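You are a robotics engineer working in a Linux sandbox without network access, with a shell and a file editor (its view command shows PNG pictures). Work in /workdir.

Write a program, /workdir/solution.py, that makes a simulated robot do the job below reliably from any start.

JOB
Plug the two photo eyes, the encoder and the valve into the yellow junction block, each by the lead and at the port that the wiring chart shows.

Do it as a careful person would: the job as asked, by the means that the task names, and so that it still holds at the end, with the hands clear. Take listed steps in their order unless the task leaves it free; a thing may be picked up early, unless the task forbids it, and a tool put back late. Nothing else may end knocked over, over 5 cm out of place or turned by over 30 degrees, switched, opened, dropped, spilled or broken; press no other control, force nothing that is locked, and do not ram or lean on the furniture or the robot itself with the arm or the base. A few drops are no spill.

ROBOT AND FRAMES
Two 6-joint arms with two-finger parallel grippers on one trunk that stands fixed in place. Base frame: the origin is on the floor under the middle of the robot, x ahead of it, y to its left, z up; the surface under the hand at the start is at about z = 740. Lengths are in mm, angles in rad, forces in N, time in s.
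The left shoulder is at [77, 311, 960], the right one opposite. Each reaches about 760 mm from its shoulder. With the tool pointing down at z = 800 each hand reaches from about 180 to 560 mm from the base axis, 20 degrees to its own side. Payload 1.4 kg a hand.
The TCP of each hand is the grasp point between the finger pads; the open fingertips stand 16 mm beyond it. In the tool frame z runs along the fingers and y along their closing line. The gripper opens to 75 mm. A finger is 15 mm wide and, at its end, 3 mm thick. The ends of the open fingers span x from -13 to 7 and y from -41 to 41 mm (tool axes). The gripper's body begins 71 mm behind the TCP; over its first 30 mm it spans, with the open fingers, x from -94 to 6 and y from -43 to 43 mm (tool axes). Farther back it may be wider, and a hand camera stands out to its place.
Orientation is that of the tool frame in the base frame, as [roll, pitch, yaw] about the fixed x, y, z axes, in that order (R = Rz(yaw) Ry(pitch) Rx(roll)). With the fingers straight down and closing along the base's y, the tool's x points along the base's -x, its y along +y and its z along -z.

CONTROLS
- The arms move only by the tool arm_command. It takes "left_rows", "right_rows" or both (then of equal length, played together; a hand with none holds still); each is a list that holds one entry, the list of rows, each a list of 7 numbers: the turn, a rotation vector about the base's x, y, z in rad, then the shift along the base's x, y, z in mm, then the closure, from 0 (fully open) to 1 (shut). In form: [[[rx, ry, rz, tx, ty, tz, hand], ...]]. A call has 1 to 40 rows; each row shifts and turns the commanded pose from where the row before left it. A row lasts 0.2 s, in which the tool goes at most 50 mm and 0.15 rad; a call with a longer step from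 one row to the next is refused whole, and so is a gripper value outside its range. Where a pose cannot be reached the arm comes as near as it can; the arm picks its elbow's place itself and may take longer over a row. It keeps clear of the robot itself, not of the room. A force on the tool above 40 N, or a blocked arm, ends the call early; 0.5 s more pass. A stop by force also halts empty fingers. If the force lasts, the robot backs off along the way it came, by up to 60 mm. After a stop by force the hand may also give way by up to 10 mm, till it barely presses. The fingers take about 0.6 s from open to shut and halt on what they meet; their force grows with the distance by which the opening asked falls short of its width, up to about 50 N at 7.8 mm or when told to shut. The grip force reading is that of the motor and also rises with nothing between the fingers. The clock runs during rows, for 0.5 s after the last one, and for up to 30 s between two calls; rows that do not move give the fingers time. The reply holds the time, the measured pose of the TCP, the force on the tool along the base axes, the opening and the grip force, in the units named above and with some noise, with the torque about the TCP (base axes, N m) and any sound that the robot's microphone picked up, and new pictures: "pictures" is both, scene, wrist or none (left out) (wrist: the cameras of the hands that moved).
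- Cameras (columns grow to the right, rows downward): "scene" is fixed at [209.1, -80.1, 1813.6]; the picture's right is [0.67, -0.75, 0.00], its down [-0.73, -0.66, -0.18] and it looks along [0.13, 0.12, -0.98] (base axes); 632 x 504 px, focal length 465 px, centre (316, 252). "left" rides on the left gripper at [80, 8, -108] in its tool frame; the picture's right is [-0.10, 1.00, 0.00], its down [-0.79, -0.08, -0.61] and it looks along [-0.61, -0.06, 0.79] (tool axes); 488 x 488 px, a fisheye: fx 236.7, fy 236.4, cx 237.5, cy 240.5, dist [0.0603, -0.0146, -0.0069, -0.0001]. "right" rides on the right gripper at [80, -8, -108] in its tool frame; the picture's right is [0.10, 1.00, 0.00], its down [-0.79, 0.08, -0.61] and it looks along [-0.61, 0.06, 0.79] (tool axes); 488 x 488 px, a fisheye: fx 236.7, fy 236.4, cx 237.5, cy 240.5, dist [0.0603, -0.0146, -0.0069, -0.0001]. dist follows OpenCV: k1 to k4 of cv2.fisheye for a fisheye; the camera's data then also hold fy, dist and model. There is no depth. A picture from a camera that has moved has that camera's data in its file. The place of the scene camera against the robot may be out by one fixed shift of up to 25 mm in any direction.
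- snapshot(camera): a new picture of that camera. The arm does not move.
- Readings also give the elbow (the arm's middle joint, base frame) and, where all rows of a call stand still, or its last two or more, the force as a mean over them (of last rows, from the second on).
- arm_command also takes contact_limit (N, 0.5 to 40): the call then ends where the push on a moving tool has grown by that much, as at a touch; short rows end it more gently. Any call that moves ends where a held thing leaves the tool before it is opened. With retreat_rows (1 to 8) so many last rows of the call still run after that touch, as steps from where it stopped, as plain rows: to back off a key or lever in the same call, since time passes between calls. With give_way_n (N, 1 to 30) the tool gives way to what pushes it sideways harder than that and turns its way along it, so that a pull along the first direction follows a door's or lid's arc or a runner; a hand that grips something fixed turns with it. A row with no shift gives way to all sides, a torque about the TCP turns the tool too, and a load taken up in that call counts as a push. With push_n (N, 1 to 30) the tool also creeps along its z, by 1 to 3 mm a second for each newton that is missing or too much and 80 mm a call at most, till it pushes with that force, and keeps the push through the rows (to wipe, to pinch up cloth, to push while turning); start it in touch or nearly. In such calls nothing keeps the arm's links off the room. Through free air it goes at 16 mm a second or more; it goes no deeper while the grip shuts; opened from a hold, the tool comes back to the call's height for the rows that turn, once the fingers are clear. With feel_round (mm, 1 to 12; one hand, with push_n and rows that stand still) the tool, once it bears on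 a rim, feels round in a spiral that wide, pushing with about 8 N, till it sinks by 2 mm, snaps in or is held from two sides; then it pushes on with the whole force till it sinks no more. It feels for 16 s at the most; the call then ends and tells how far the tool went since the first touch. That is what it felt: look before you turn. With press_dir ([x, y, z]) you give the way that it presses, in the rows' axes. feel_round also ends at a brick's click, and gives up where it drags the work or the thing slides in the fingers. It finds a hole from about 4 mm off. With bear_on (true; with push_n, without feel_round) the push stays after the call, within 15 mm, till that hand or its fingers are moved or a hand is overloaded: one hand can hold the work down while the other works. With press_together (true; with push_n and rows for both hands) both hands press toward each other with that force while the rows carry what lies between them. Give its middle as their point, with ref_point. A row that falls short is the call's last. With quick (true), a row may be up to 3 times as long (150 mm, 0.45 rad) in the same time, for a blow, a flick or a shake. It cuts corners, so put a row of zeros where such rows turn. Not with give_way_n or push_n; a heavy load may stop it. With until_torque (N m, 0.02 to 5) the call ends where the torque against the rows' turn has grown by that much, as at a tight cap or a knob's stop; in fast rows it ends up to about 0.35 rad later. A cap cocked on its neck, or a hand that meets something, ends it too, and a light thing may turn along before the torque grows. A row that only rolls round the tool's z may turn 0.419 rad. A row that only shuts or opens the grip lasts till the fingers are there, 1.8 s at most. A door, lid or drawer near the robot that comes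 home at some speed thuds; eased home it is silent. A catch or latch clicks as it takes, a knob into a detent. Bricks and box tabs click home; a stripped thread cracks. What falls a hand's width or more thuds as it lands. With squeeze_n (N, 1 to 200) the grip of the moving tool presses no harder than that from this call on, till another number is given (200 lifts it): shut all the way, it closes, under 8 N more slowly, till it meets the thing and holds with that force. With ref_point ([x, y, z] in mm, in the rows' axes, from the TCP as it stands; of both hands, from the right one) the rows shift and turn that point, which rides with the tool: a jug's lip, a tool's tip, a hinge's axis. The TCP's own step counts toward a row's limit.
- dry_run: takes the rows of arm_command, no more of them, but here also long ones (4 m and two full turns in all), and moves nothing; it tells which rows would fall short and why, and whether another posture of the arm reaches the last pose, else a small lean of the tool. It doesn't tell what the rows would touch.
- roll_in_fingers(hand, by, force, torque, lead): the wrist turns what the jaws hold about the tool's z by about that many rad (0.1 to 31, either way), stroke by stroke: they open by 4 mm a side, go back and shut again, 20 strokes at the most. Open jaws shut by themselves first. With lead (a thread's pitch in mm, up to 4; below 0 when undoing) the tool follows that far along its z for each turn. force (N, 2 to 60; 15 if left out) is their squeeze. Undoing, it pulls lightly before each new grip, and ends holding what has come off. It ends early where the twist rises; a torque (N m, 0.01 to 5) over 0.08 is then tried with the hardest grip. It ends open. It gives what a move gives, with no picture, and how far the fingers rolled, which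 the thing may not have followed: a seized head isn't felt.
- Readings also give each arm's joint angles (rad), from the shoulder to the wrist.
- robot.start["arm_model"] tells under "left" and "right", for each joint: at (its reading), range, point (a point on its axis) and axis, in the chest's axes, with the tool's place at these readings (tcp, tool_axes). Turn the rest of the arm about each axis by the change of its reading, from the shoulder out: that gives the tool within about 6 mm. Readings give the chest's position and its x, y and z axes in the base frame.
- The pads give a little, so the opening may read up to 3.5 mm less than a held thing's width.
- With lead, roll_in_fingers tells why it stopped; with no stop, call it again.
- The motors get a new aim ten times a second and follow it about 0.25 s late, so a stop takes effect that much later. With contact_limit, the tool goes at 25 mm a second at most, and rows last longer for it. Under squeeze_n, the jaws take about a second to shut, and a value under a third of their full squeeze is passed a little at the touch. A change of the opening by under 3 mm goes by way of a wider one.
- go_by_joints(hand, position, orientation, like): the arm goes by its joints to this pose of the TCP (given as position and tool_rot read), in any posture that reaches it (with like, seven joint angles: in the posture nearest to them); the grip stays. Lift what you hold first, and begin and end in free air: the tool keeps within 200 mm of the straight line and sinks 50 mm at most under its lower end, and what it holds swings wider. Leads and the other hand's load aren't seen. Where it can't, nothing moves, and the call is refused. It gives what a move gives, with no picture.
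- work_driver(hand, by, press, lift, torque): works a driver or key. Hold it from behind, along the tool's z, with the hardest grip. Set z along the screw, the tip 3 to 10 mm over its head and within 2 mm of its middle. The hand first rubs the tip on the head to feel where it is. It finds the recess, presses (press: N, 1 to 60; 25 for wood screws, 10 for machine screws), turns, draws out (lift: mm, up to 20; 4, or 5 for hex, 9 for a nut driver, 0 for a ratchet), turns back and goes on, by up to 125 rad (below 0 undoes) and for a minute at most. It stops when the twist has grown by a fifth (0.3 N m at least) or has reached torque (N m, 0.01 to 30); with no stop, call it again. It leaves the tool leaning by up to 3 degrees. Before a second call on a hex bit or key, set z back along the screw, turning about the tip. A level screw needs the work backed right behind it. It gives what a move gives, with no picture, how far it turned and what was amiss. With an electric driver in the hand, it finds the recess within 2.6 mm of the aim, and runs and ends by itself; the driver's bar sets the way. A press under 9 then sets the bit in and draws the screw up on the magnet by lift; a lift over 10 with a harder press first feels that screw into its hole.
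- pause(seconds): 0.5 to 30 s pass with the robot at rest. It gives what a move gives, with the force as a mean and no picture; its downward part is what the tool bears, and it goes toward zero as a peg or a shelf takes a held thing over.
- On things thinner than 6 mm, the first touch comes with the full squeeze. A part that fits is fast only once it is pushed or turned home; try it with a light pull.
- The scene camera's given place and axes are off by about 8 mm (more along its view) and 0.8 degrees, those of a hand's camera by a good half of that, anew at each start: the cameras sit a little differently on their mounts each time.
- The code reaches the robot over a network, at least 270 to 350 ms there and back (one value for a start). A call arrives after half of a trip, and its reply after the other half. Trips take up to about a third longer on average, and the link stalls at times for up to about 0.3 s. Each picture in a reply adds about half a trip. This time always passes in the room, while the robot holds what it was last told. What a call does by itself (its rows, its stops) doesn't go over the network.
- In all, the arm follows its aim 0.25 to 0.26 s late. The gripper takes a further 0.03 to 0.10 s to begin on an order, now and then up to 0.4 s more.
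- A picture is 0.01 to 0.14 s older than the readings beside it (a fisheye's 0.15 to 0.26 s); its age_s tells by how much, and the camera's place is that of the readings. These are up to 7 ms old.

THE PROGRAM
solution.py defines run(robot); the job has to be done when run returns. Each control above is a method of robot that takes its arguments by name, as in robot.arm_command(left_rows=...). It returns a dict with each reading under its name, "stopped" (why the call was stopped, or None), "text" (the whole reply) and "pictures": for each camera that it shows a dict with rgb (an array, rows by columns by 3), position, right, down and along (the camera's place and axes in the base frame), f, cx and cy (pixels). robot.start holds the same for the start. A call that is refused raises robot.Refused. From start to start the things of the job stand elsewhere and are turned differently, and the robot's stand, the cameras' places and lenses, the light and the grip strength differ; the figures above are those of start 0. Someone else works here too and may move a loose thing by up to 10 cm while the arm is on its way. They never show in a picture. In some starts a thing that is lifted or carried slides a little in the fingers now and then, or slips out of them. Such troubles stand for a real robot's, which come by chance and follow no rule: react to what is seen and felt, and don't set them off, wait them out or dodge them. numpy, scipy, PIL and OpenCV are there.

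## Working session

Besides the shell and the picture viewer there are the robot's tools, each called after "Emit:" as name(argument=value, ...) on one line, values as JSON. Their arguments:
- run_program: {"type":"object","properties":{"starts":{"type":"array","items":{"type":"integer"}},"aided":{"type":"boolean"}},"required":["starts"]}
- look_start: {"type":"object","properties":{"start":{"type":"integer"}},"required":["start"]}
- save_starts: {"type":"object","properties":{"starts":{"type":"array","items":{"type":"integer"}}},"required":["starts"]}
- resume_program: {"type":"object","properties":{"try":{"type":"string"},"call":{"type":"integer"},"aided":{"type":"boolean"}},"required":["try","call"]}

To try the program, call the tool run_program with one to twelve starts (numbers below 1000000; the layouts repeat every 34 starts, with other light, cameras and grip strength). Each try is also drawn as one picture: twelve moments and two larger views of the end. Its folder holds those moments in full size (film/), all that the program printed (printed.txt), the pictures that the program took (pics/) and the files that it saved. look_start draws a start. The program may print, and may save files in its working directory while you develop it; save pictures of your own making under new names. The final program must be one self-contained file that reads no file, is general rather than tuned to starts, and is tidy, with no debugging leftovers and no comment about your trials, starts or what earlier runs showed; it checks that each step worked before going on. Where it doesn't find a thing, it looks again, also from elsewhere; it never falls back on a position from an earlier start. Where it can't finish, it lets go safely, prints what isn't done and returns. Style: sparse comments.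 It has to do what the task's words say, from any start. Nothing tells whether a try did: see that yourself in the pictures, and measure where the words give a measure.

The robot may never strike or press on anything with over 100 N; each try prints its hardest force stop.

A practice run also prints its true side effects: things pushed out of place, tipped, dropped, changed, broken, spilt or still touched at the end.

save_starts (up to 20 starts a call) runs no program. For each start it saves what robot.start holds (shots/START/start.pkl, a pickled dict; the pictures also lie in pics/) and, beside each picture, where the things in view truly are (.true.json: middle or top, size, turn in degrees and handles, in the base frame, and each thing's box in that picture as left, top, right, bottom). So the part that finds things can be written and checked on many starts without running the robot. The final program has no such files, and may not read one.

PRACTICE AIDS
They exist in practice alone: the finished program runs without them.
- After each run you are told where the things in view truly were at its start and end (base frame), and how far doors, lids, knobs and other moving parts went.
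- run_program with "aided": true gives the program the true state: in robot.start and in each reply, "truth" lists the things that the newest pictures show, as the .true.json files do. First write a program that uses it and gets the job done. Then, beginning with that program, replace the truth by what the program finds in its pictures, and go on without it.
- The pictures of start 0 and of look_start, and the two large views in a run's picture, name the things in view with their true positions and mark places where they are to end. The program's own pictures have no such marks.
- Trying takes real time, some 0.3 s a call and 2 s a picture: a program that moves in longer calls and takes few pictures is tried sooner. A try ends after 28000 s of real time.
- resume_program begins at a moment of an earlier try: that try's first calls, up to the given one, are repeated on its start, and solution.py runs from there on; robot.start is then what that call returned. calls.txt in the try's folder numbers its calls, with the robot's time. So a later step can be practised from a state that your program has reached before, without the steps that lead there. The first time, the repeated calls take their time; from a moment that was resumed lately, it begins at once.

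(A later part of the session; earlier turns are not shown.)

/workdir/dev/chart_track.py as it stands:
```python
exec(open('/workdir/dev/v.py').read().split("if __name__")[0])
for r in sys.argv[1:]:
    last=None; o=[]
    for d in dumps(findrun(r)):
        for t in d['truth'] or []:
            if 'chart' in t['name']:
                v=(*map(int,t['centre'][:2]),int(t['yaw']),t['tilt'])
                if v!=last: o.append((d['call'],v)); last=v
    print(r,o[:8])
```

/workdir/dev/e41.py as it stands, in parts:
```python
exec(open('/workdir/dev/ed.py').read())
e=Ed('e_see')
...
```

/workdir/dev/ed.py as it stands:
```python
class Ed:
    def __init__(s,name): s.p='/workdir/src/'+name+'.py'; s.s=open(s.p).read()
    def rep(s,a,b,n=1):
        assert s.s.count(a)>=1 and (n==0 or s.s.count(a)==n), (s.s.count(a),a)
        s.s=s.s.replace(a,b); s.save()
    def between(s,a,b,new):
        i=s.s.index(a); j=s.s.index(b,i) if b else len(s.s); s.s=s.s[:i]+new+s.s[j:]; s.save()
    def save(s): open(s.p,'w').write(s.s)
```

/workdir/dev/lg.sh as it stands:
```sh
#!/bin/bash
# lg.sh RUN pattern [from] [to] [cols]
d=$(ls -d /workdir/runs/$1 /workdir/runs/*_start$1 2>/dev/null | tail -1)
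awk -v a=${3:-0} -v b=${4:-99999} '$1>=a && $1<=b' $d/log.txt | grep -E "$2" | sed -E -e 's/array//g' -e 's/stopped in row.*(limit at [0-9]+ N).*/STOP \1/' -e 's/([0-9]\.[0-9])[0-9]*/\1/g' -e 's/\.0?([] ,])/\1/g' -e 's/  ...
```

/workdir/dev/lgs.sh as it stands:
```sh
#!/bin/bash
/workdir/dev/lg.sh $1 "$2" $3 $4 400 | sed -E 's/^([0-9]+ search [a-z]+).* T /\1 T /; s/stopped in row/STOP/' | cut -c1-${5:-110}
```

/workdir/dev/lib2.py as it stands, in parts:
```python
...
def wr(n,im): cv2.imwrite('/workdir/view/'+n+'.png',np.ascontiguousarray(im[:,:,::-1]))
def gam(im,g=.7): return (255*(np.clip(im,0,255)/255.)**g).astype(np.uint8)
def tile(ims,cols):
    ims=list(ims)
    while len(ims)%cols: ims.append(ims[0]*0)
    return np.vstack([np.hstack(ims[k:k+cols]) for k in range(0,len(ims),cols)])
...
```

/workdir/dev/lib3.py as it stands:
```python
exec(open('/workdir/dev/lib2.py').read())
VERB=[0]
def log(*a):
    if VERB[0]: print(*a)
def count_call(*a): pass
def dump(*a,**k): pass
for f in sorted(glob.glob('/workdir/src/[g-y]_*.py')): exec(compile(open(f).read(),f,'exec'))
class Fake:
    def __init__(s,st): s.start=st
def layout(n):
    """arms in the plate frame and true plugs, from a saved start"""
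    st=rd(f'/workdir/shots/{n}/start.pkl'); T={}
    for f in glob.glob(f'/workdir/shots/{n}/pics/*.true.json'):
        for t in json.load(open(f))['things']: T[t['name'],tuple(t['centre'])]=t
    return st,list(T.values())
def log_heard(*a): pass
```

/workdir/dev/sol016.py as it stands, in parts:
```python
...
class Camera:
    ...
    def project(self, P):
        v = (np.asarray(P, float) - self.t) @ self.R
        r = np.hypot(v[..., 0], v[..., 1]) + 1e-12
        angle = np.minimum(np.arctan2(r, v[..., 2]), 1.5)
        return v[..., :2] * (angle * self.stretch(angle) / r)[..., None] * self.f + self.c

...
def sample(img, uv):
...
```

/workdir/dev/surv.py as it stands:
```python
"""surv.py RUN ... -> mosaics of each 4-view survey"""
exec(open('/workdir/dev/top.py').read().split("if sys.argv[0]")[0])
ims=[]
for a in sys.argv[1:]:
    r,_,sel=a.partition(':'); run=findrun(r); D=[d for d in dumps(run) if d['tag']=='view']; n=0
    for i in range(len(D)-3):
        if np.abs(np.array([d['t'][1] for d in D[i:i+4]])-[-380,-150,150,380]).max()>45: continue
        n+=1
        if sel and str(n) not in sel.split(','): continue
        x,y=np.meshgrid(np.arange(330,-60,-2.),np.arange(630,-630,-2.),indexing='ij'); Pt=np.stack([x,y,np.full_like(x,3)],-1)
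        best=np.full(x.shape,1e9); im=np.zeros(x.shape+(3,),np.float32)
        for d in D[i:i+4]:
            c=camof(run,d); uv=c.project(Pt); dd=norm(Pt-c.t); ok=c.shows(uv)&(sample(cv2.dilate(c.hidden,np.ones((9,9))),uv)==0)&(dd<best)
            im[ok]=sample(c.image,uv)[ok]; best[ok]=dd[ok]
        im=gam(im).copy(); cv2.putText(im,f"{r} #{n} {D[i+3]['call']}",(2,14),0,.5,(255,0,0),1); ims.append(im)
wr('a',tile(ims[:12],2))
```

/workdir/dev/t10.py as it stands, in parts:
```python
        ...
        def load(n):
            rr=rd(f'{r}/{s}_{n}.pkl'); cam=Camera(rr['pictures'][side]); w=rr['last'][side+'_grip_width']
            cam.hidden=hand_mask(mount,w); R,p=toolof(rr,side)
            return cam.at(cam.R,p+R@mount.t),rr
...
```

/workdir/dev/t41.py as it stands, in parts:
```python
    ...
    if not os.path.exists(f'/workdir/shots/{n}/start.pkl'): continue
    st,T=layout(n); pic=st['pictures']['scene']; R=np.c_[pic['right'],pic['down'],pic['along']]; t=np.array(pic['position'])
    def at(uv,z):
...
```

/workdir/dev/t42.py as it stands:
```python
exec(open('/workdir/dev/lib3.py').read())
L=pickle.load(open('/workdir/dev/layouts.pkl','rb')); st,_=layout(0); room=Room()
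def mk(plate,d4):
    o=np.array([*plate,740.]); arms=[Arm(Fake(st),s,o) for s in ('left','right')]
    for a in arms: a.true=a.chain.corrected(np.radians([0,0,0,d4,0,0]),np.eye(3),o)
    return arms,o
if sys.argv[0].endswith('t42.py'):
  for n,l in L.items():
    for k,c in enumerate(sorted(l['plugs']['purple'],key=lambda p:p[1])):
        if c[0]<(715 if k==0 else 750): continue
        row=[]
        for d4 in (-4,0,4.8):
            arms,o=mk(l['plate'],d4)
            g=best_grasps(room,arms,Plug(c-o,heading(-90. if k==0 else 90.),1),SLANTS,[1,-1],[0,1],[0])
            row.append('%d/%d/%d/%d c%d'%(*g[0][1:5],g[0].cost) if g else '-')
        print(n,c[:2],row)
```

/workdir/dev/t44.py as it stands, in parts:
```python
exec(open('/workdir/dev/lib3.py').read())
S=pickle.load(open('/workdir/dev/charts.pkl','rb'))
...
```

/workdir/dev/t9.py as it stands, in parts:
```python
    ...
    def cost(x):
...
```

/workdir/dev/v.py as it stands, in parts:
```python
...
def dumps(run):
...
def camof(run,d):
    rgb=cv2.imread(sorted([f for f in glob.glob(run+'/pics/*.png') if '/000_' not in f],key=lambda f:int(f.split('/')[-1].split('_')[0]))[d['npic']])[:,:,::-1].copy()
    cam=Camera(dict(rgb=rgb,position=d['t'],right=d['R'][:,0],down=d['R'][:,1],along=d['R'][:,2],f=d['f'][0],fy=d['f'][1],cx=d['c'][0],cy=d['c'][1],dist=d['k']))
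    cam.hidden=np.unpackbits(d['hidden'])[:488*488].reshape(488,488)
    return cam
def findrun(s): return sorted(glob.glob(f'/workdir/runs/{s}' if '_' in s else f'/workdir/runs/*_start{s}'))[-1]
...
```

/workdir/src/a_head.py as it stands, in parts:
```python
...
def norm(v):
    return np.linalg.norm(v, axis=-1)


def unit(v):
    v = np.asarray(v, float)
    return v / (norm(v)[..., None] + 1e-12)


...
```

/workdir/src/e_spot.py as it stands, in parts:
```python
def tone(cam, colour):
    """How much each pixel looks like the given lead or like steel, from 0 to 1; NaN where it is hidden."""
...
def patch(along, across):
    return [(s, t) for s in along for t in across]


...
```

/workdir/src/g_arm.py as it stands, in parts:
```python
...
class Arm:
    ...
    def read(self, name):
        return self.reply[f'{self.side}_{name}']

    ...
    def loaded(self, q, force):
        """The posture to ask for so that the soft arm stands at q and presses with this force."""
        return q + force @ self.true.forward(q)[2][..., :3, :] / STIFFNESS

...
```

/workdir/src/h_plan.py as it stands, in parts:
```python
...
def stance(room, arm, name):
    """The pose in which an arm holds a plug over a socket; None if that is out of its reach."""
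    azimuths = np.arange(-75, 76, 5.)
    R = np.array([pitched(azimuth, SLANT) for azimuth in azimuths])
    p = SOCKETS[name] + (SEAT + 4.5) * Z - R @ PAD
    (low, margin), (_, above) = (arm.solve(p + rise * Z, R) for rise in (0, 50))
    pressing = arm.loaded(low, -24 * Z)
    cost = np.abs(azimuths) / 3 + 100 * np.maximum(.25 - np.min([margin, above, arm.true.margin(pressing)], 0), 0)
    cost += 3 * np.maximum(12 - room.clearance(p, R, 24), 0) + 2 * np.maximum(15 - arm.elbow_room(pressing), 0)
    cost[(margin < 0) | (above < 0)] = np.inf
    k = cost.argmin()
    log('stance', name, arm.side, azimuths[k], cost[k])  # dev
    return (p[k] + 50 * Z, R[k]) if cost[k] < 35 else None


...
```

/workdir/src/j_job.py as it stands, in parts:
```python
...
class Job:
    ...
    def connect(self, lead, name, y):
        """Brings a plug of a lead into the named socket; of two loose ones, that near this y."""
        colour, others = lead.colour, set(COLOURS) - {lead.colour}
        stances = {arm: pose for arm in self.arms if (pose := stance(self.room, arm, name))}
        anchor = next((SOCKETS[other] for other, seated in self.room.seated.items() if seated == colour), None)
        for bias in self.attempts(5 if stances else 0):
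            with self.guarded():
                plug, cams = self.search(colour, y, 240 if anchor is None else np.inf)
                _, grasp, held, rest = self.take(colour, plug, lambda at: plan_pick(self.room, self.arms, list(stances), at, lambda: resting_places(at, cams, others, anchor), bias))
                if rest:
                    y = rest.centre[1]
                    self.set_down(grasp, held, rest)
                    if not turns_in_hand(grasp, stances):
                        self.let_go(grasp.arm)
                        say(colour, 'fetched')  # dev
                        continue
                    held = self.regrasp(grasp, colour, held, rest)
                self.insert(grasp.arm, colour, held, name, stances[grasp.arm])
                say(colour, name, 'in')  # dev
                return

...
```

```bash
cd /workdir && cat > dev/e42.py <<'EOF'
exec(open('/workdir/dev/ed.py').read())
e=Ed('h_plan')
e.rep('''    """The pose in which an arm holds a plug over a socket; None if that is out of its reach."""''','''    """The best pose for an arm to hold a plug over a socket, and its cost."""''')
e.rep("arm.loaded(low, -24 * Z)","arm.loaded(low, -17 * Z)")
e.rep("    return (p[k] + 50 * Z, R[k]) if cost[k] < 35 else None\n","""    return (p[k] + 50 * Z, R[k]), cost[k]


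def good_stances(room, arms, name):
    options = {arm: stance(room, arm, name) for arm in arms}
    limit = max(min(cost for _, cost in options.values()) + 8, 30)
    return {arm: pose for arm, (pose, cost) in options.items() if cost < limit}
""")
e=Ed('j_job')
e.rep("stances = {arm: pose for arm in self.arms if (pose := stance(self.room, arm, name))}","stances = good_stances(self.room, self.arms, name)")
EOF
python3 dev/e42.py; OMP_NUM_THREADS=1 python3 dev/t46.py | tail -10 | head -4;  dev/lgs.sh 025_start38 '###|plan' 0 9999 | tr '\n' ';'
```

```text
(330, 0) A:r50/17 C:r50/25 F:l-50/17 D:r45/51 D:l-50/24 C:l-45/51 far:r50/17 enc:r-40/13 nea:r45/16 val:l-40/13
(340, -50) A:r50/17 C:l-45/20 F:l-45/15 D:r50/49 D:l-45/15 C:l-45/20 far:r45/15 enc:l-35/12 nea:l40/14 val:r40/13
(390, -100) A:l0/0 C:l0/0 F:l-5/2 D:l0/0 D:l0/0 C:l0/0 far:l0/0 enc:r-40/13 nea:r5/2 val:r20/7
(390, -50) A:l0/0 C:l0/0 F:l0/0 D:l0/0 D:l0/0 C:l0/0 far:r0/0 enc:l-25/8 nea:r20/7 val:r30/11
36 plan 16.3 left [75 -1 0 0 0 8.9] [80 558 95 -10];62 ### green slid out;76 plan 33.2 left [63 1 10 0 0 33.2] None;109 ### green A in;126 plan 46 right [88 1 5 0 0 26.5] [125 -558 -105 30];136 ### the right arm STOP limit at 41 N;145 plan 73.7 right [102 1 -5 1 0 50.8] [125 -558 -115 30];170 ### black slid out;190 plan 36.3 left [75 -1 -5 0 0 33.4] [125 558 95 -20];216 ### orange slid out;230 plan 55.3 left [63 1 20 0 0 55.3] None;270 ### orange C in;285 plan 57.9 right [75 1 45 1 0 59.2] [80 -558 -105 20];311 ### purple slid out;325 plan 11.7 right [63 1 -5 0 -10 11.7] None;362 ### purple F in;376 plan 26 right [63 1 0 0 -10 26] None;412 ### black D in;416 plan 21.5 right [63 1 10 0 -10 21.5] None;452 ### purple encoder in;457 plan 29.7 left [88 1 15 0 0 18] [90 460 75 0];481 ### the green plug has sprung away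;488 plan 24.7 left [102 1 0 0 0 2.2] [90 460 90 0];519 ### lost sight of the green plug;526 plan 19.9 left [102 1 0 0 0 2.2] [90 460 90 0];563 ### the fingers missed the green plug;570 plan 21.7 left [102 1 0 0 0 2.2] [90 460 90 0];607 ### the fingers missed the green plug;614 plan 25.6 left [88 1 -15 0 0 18.1] [90 460 75 0];651 ### the fingers missed the green plug;661 plan 39.3 right [102 1 15 0 0 17.2] [90 -420 -105 10];718 ### black valve in;724 plan 11.7 left [63 1 -10 0 0 11.7] None;783 ### orange near eye in;792 ### A is empty;830 plan 30.4 left [115 1 0 0 0 23.4] [80 558 105 -10];855 ### green slid out;870 plan 151.8 left [63 -1 -15 0 0 130] [90 500 120 0];885 ### the fingers missed the green plug;892 plan 170.1 left [115 1 0 1 0 150.6] [90 500 120 0];915 ### green fetched;919 plan 62 left [115 1 0 0 0 3.5] [105 500 90 -10];992 ### green A in;996 plan 148.7 left [63 -1 5 0 0 141.5] [90 420 105 0];1019 ### green fetched;1023 plan 49.2 left [102 1 0 0 0 2.2] [90 460 90 0];1081 ### green far eye in;
```

View /workdir/runs/025_start38/film.png

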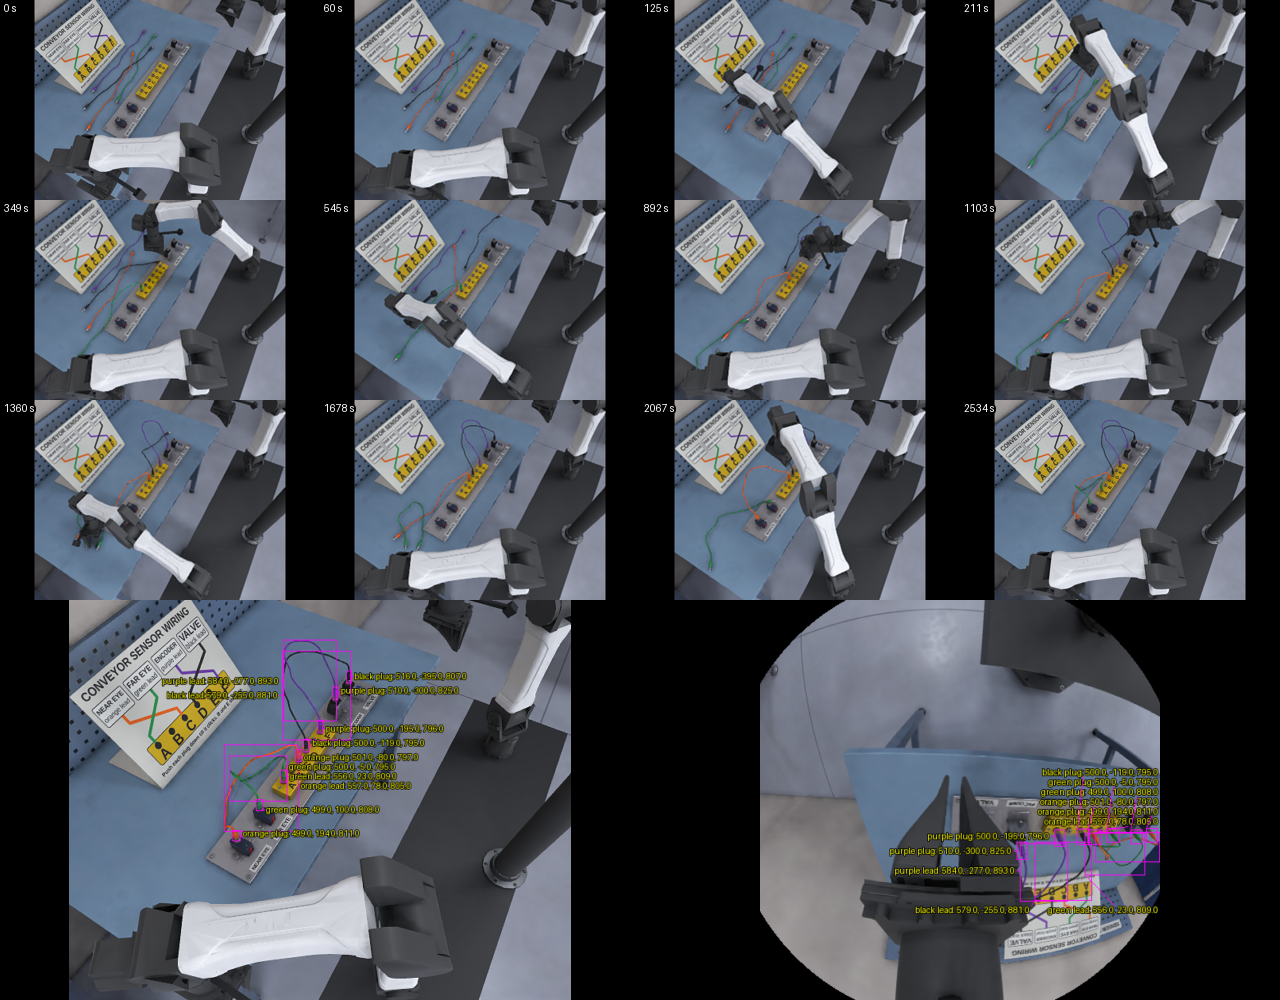

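```bash
cd /workdir && dev/lg.sh 025_start38 'hover|near|caged|down|shut|held|###|plan| T ' 453 565 150 | grep -v search | head -48
```

```text
457 plan 29.7 left [88 1 15 0 0 18] [90 460 75 0]
460 hover [80.5 317.8 7.6] [-0.5 -0.8 0] 0.8 [108.2 377.6 6.8] [0.1 0.9 -0] 0.3 [102.4  347.7 7.1] [0.7  0.7 -0] 0.3
462 near [81.1 318.1 7.6] [-0.5 -0.8 0] 0.8 [12.9 0 -35.6] [-1.1 -0.2 1.1]
464 near [81.1 317.1 7.6] [-0.6 -0.8 0] 0.9 [5.4 -0.5 -12.7] [-2 0.1 0.3]
466 near [81.1 318 7.6] [-0.6 -0.7 0] 0.9 [2.3 -0.1 -10.1] [-0.9 0 1.1]
468 down [0.3 0.1 -0.2] 0.1 [-3.3 -0.3 4.6]
470 shut [0.1 0.6 1.1] -1.2 [0 0.3 -0] 12.8 [-0.2 0.1 6]
471 T [571 216 747] 90
474 held [4.8 -0.4 13.2] [1 -0 0] 0.6 12.7
481 caged [89.8 463 7] [84.6 494.4 7.7] [-0.7 -0.6 -0] 0.9 [90.3 464 7.4] [0.1 0.9 -0] 0.8 [92.4 432.3 6.6] [-0.1 -0.9 -0] 0.3
481 ### the green plug has sprung away
488 plan 24.7 left [102 1 0 0 0 2.2] [90 460 90 0]
491 hover [84.1 498 7.4] [-0.7 -0.6 -0] 0.8 [83.3 464.7 7.2] [-0.1 0.9 0] 0.7 [100.9 405 7.2] [0.5 -0.8 0] 0.4 [202.6 551.2 6.8] [1  0 0] 0.3
493 near [85.3 498.1 7.4] [-0.7 -0.6 -0] 0.8 [7.8 0.1 -38.8] [0.4 -0.1 0.4]
495 near [85.4 498.7 7.4] [-0.7 -0.6 -0] 0.9 [3.6 1.2 -11.1] [-0.5 -0.3 0.9]
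497 near [85.7 498.1 7.4] [-0.7 -0.6 0] 0.8 [1.1 -0 -8.8] [-2.4 0.6 -0.5]
499 down [-1.2 -0 0.1] 0.1 [-5.1 -1.4 1]
501 shut [-0.1 2.7 0.5] -0.4 [-0.3 0 0.2] 12.5 [2.7 0 5.8]
502 T [572 396 747] 91 [535 333 747] 90
505 held [6.8 -0.1 11.1] [0.9 -0 -0.2] 0.7 12.4
512 caged [87.6 464.3 7] [86.6 473.9 7.7] [-0.3 0.9 -0] 0.9
515 near [85.2 462.8 7.7] [-0.4 0.9 0] 0.3 [20.6 -0 -13.3] [1.9 -1.3 -0.1]
517 near [82.1 457.4 7.7] [-0.6 0.7 0] 0.8 [13.9 2.1 -15.2] [-1.3 0.1 1.5]
519 near [85 456.2 7.7] [-0.7 0.7 0] 0 [15.7 -30.9 -8.9] [-0.7 -0.5 0.3]
519 ### lost sight of the green plug
526 plan 19.9 left [102 1 0 0 0 2.2] [90 460 90 0]
529 hover [79.5 443.9 7.6] [-0.8 0.5  0] 0.8 [33.2 429.5 7.4] [-0 1  0] 0.7 [113.9 422.9 7] [0.7 -0.6 -0] 0.3
531 near [80.8 443.1 7.6] [-0.8 0.5 0] 0.8 [7.7 2.3 -40.8] [-2.2 -0.4 0]
533 near [81.3 442.9 7.6] [-0.8 0.5 0] 0.9 [2.1 1 -15] [-2.2 -1.6 0.3]
535 near [81.5 442.4 7.6] [-0.8 0.5 0] 0.9 [3.6 -0.7 -9] [-0.5 -0.7 -0.5]
537 down [-0.1 -0.8 0] 0 [-2.6 -0.8 1.9]
539 shut [0.1 -0.3 0.7] -0.7 [-0 0 -0.2] 11.8 [-2.9 0.2 4.2]
540 T [568 344 748] 83 [525 331 747] 90
543 held [5.9 -0.1 9.9] [1 -0 -0] 0.7 11.8
550 caged [88.9 462.9 7] [87.3 470.4 7.6] [-0.2 0.9 -0] 0.9
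553 near [87.5 460.4 7.6] [-0.5 0.8 0] 0.5 [20.7 -2.5 -12.8] [-1.3 0.4 -0.3]
555 near [86.5 457.2 7.6] [-0.7 0.6 0] 0.5 [14.5 -28.5 -16.6] [-1 0.1 0.5]
557 near [87 457.5 7.6] [-0.7 0.6 0] 0.5 [20 -36.1 -10.1] [-1.2 0.2 -0.1]
559 down [25.5 -35.2 5.2] 6.9 [0.5 -0.8 0.8]
561 shut [23 -38.1 7.8] 3.4 [-4.5 -7.3 11.2] 0 [2 -1.5 1.9]
562 T [578 354 748] 84 [520 330 747] 90
563 ### the fingers missed the green plug
```

```bash
cd /workdir && OMP_NUM_THREADS=1 python3 dev/v.py 025_start38 4 .8 457:- 466 473 481 488:- 505 511 519
```

```text
(no output)
```

View /workdir/view/a.png

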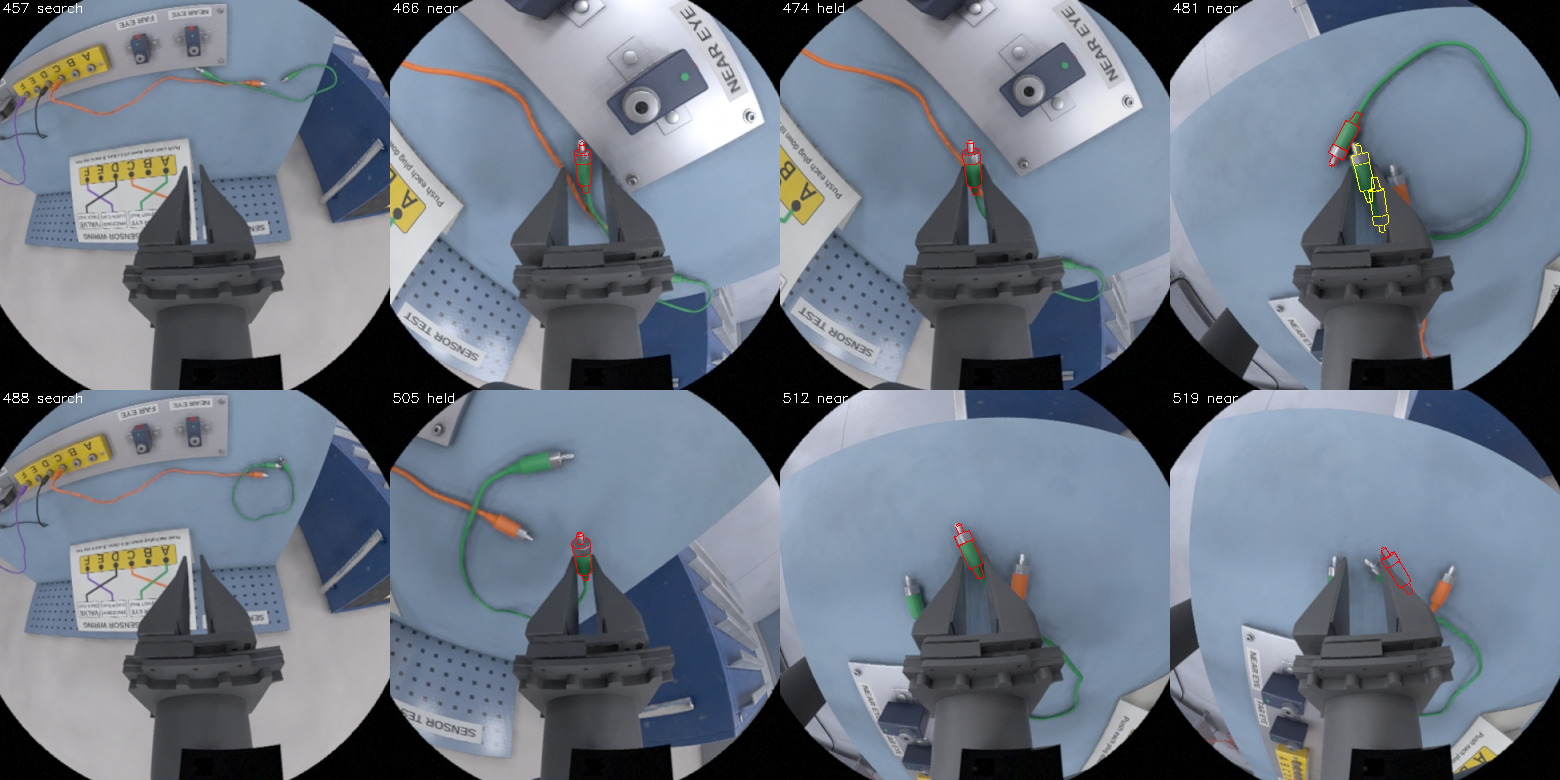

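```bash
cd /workdir && cat > dev/track.py <<'EOF'
"""track.py RUN colour from to : true places of a lead's plugs when they change"""
exec(open('/workdir/dev/v.py').read().split("if __name__")[0])
seen=[]
for d in dumps(findrun(sys.argv[1])):
    if int(sys.argv[3])<=d['call']<=int(sys.argv[4]):
        P=[np.r_[t['centre'],t['tilt']] for t in d['truth'] or [] if t['name']==sys.argv[2]+' plug']
        if any(all(norm(p[:3]-o[:3])>float(sys.argv[5]) for o in seen[-4:]) for p in P): print(d['call'],d['tag'],*[p.astype(int) for p in P]); seen+=P
EOF
OMP_NUM_THREADS=1 python3 dev/track.py 025_start38 green 100 457 2.5; dev/lg.sh 025_start38 'hover|near|down|shut|held|###|plan| T ' 186 232 130 | grep -v search;  dev/lg.sh 025_start38 'hover|near|down|shut|held|###|plan| T ' 122 140 130 | grep -v search; OMP_NUM_THREADS=1 python3 dev/v.py 025_start38 4 .8 126:- 130 134 190:- 194 200 207 220:-
```

```text
100 held [564 419 747  90] [500  -6 809   1]
104 held [565 419 747  90] [500  -6 800   1]
106 held [565 419 747  90] [500  -5 796   0]
196 near [564 422 747  90] [500  -6 795   1]
205 shut [568 421 747  90] [500  -5 795   1]
219 reg [579 410 747  90] [574 222 747  90]
250 held [579 409 747  90] [571 215 747  90]
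190 plan 36.3 left [75 -1 -5 0 0 33.4] [125 558 95 -20]
194 hover [86.9 283.5  6.8] [0.1 0.9 -0] 0.8
196 near [87.3 283.7 6.8] [0.3 0.9 -0] 0.7 [16.6 3.1 -35] [0.9 0.5 -0.5]
198 near [87.9 284.1 6.8] [0.2 0.9 0] 0.6 [5.9 -0.8 -14.4] [-1.9 -0.1 0.2]
200 near [86.9 282.2 6.8] [0.2 0.9 0] 0.7 [2.3 0.5 -9.3] [2.8 0.3 0.1]
202 down [1.9 -0.7 -1.9] 2.4 [-2.8 0.4 4.6]
204 shut [3.9 6.1 -6.4] 6.6 [-1.4 1.5 -0] 11.5 [1.2 7.2 20.2]
205 T [572 183 747] 89
208 held [-10.2 0.2 16.5] [-0.9 -0 -0.2] 0.5 11.5
216 ### orange slid out
230 plan 55.3 left [63 1 20 0 0 55.3] None
126 plan 46 right [88 1 5 0 0 26.5] [125 -558 -105 30]
128 hover [41 -129 17.3] [-0.8 -0.4 0] 0.7
130 near [42.2 -130.1 17.3] [-0.8 -0.4 0] 0.8 [11.3 -0.5 -36] [-2.1 -1 -0.1]
132 near [41.3 -130.2 17.3] [-0.8 -0.4 0] 0.9 [7.3 0.2 -21.6] [2.6 0.3 11.9]
134 near [39.6 -132.3 17.3] [-0.8 -0.4 0] 0.9 [5.3 0.4 -19.1] [1.8 0.7 24.1]
136 ### the right arm STOP limit at 41 N
```

View /workdir/view/a.png

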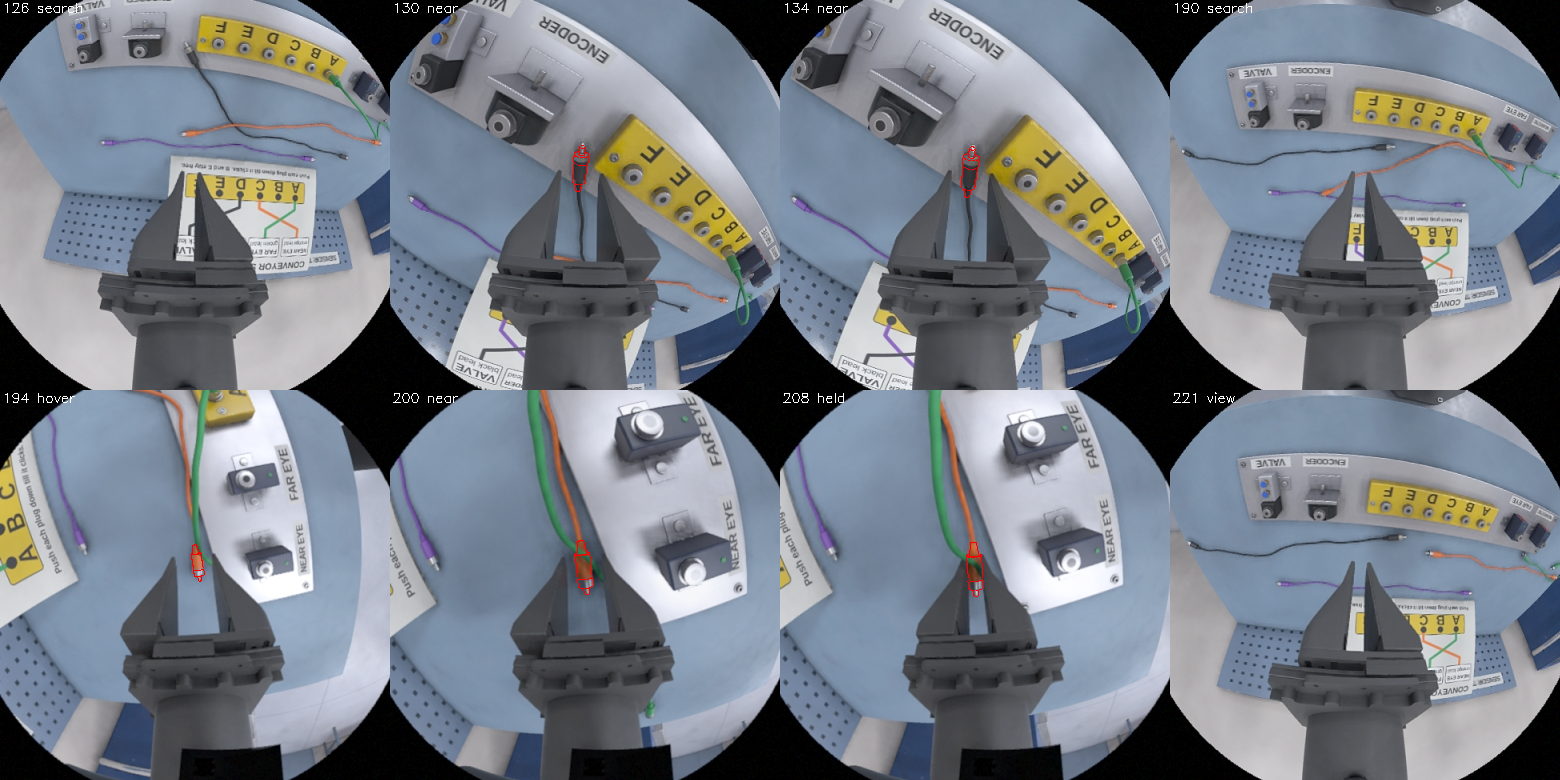

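```bash
cd /workdir && OMP_NUM_THREADS=1 python3 dev/track.py 025_start38 black 0 130 6; OMP_NUM_THREADS=1 python3 dev/track.py 025_start38 orange 0 195 6; OMP_NUM_THREADS=1 python3 dev/surv.py 025_start38:1,2,3,4,5,6
```

```text
2 reg [703 204 747  90] [ 630 -310  746   90]
65 reg [701 210 747  90] [ 530 -231  755   90]
2 reg [619 289 747  90] [ 703 -220  747   90]
172 reg [576 181 747  90] [ 730 -276  747   90]
```

View /workdir/view/a.png

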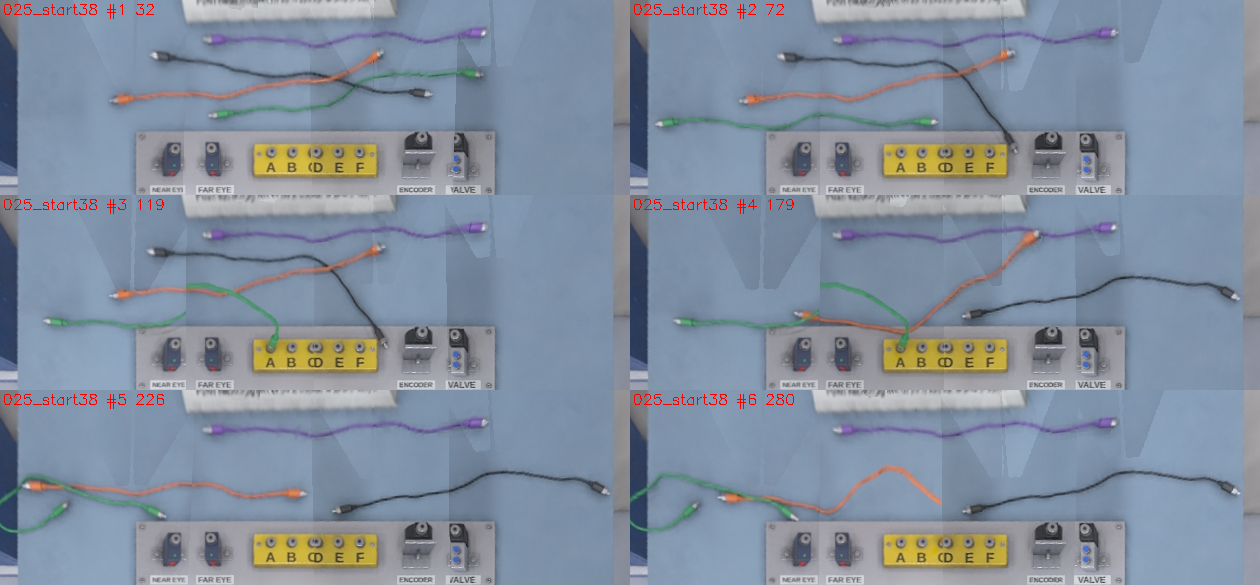

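```bash
cd /workdir && cat > dev/t47.py <<'EOF'
exec(open('/workdir/dev/lib3.py').read())
L=pickle.load(open('/workdir/dev/layouts.pkl','rb')); ims=[]
for n,l in L.items():
    st,T=layout(n); pic=st['pictures']['scene']; R=np.c_[pic['right'],pic['down'],pic['along']]; t=np.array(pic['position'])
    x,y=np.meshgrid(np.arange(330,40,-2.6),np.arange(480,-480,-2.6),indexing='ij'); P=np.stack([x+l['plate'][0],y+l['plate'][1],np.full_like(x,742)],-1)
    v=(P-t)@R; uv=v[...,:2]/v[...,2:]*pic['f']+[pic['cx'],pic['cy']]
    im=gam(sample(pic['rgb'].astype(np.float32),uv),.8).copy(); cv2.putText(im,str(n),(2,14),0,.5,(255,0,0),1); ims.append(im)
wr('a',tile(ims,4))
EOF
python3 dev/t47.py
```

```text
(no output)
```

View /workdir/view/a.png

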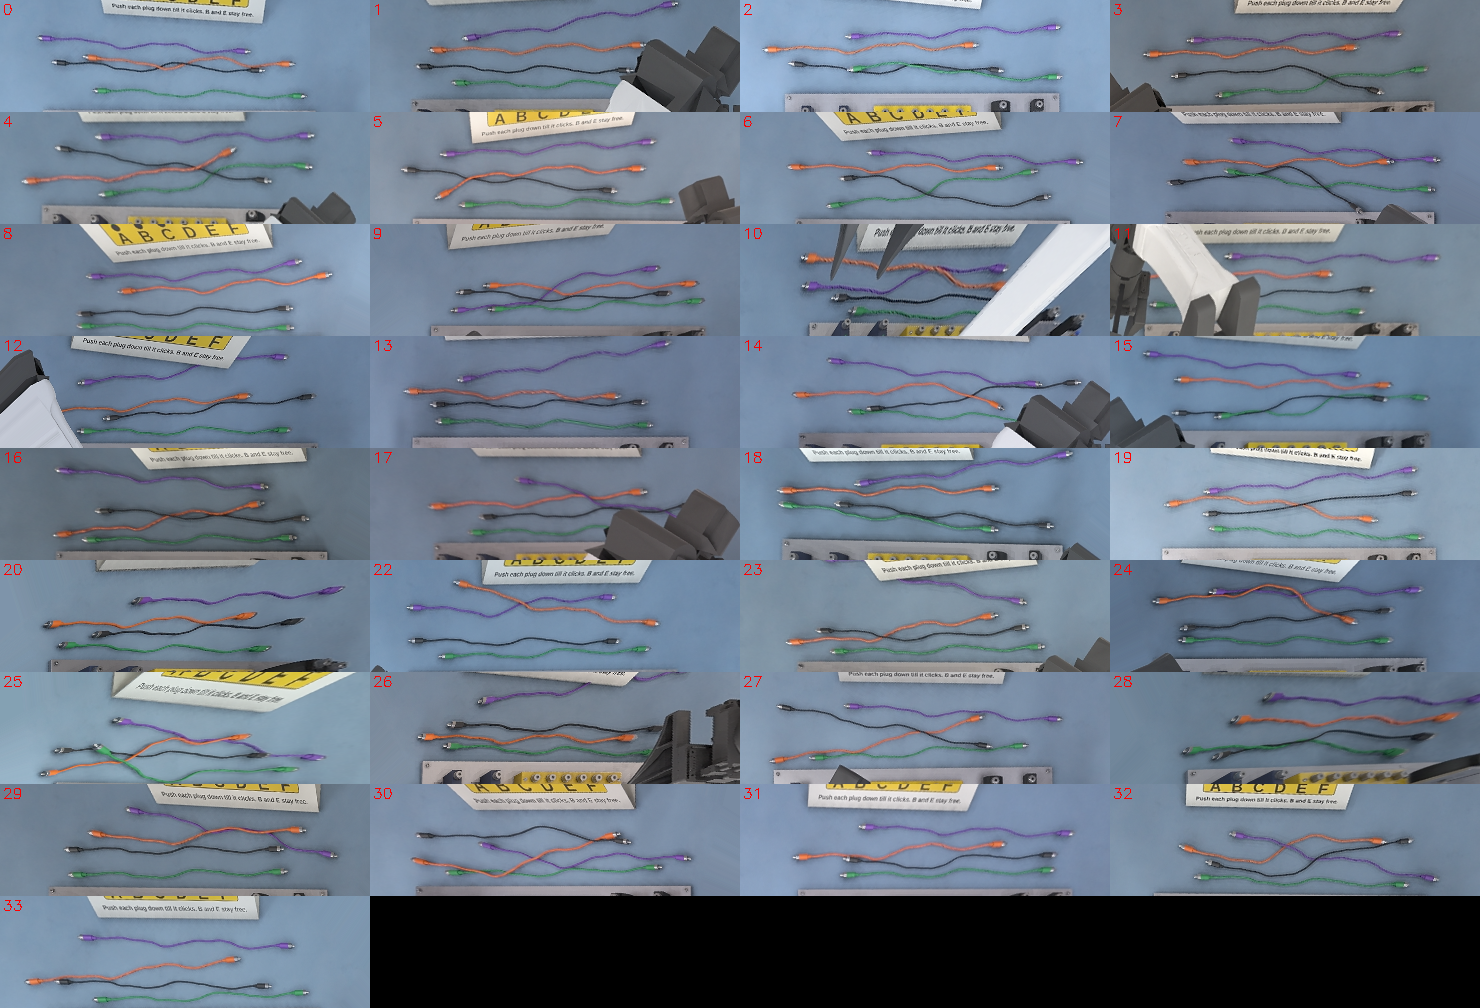

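```bash
cd /workdir && cat > dev/t48.py <<'EOF'
exec(open('/workdir/dev/v.py').read().split("if __name__")[0])
from itertools import combinations
ims=[]
x,y=np.meshgrid(np.arange(330,60,-1.),np.arange(400,-400,-1.),indexing='ij'); Pt=np.stack([x,y,np.full_like(x,3)],-1)
for r in ('025_start0','025_start27','025_start38','025_start39','025_start40','025_start46','025_start57','024_start17','024_start63','025_start62'):
    run=findrun(r); D=[d for d in dumps(run) if d['tag']=='view'][:4]
    if r[2]=='4': D=[d for d in dumps(run) if d['tag']=='view'][:2]
    cams=[camof(run,d) for d in D]; done=[]
    for cam in sorted(cams,key=lambda c:abs(c.t[1])):
        uv=cam.project(Pt); T={c:(np.nan_to_num(sample(tone(cam,c),uv))>.35).astype(np.uint8) for c in COLOURS}
        for a,b in combinations(COLOURS,2):
            m=cv2.dilate(T[a],np.ones((5,5)))&cv2.dilate(T[b],np.ones((5,5)))
            m=m&(np.abs(y-cam.t[1])<170)&(x<270)
            n,lab,st,cen=cv2.connectedComponentsWithStats(m.astype(np.uint8))
            for k in range(1,n):
                p=Pt[int(cen[k][1]),int(cen[k][0])]
                if st[k,4]<60 or any(norm(p-q)<50 for q in done): continue
                done.append(p); u,v=np.meshgrid(np.arange(25,-25,-.33),np.arange(50,-50,-.33),indexing='ij')
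                im=gam(sample(cam.image,cam.project(p+np.stack([u,v,0*u],-1)))).copy(); cv2.putText(im,r[9:],(2,14),0,.5,(255,0,0),1); ims.append(im)
wr('a',tile(ims[:25],5))
EOF
OMP_NUM_THREADS=1 python3 dev/t48.py
```

```text
(no output)
```

View /workdir/view/a.png

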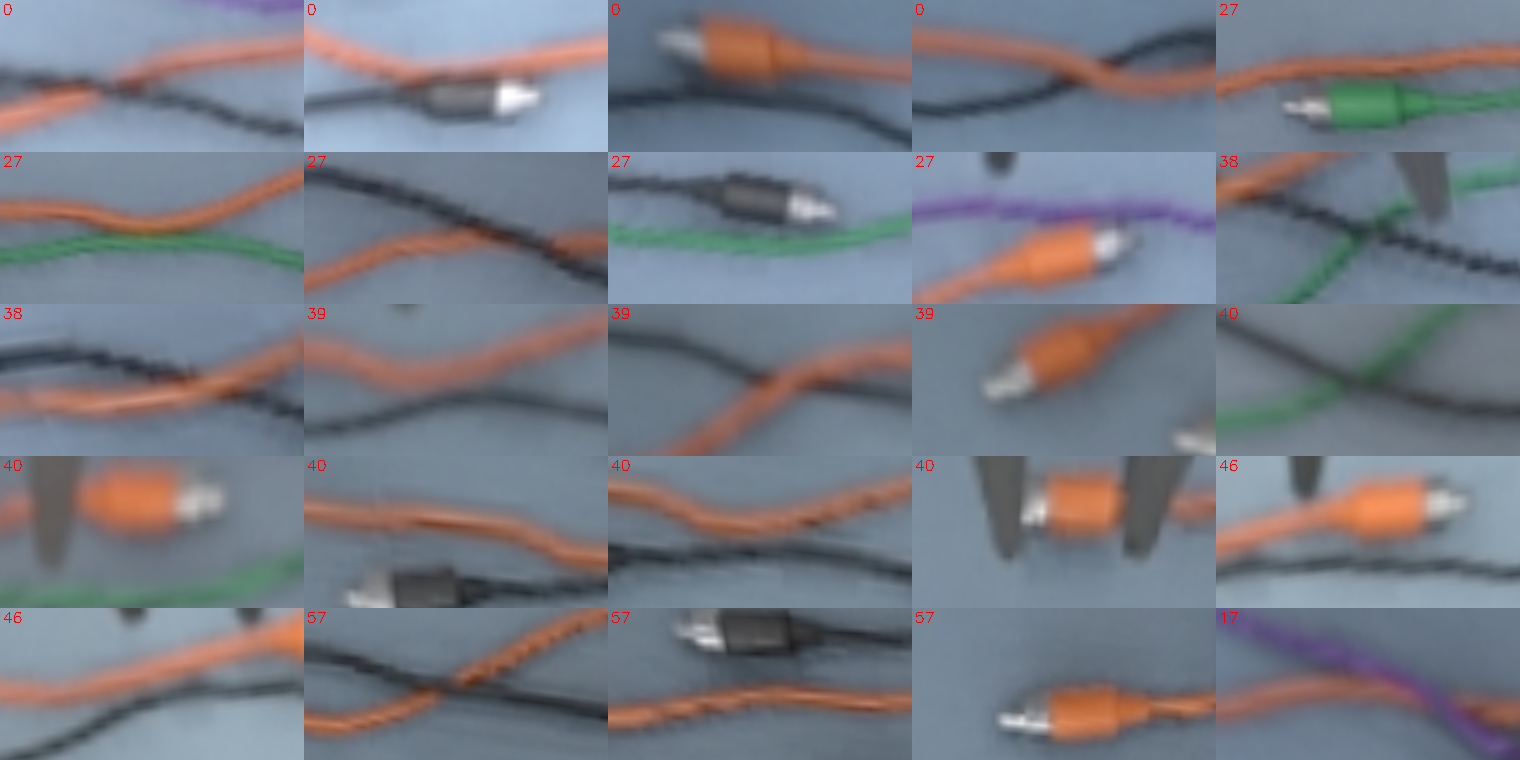

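```bash
cd /workdir
cat > dev/t49.py <<'EOF'
exec(open('/workdir/dev/v.py').read().split("if __name__")[0])
def cover(cam,colour,plug,neck):
    spots=np.array(patch(np.arange(-12,12.1,1.5)-(27 if neck else 5),np.arange(-4.5,4.6,1.5)))
    P=plug.centre+spots[:,:1]*plug.tip+spots[:,1:]*unit(np.cross(plug.tip,plug.centre-cam.t))
    uv=cam.project(P)
    return {o:(np.nan_to_num(sample(tone(cam,o),uv))>.5).mean() for o in COLOURS if o!=colour}
rows=[]
for run in sorted(glob.glob('/workdir/runs/02[45]_*')):
    for d in dumps(run):
        if d['tag'] in ('hover',) and d['plugs'] and d['plugs'][0][2]>.45:
            cam=camof(run,d); p=Plug(*d['plugs'][0]); c=[cover(cam,d['colour'],p,n) for n in (0,1)]
            uv=cam.project(p.centre-10*p.tip).astype(int); im=np.pad(cam.rgb,((50,50),(50,50),(0,0)))[uv[1]+10:uv[1]+90,uv[0]+10:uv[0]+90]
            rows.append((run[-11:],d['call'],d['colour'],c,im))
pickle.dump(rows,open('/workdir/dev/cover.pkl','wb'))
print(len(rows))
for n in (0,1): print(np.percentile([max(r[3][n].values()) for r in rows],[50,70,80,90,95,98]))
rows.sort(key=lambda r:-max(r[3][0].values())); ims=[]
for r in rows[:24]+sorted(rows[24:],key=lambda r:-max(r[3][1].values()))[:8]:
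    im=gam(cv2.resize(r[4],None,fx=2.2,fy=2.2,interpolation=cv2.INTER_CUBIC)).copy()
    cv2.putText(im,' '.join('%s%.2f'%(max(c,key=c.get)[0],max(c.values())) for c in r[3]),(2,14),0,.5,(255,0,0),1); cv2.putText(im,r[0].strip('/').replace('start','')+' %d'%r[1],(2,170),0,.45,(255,0,0),1); ims.append(im)
wr('a',tile(ims,8))
EOF
OMP_NUM_THREADS=1 python3 dev/t49.py
```

```text
292
[0.   0.   0.   0.   0.   0.01]
[0.   0.   0.   0.04 0.06 0.13]
```

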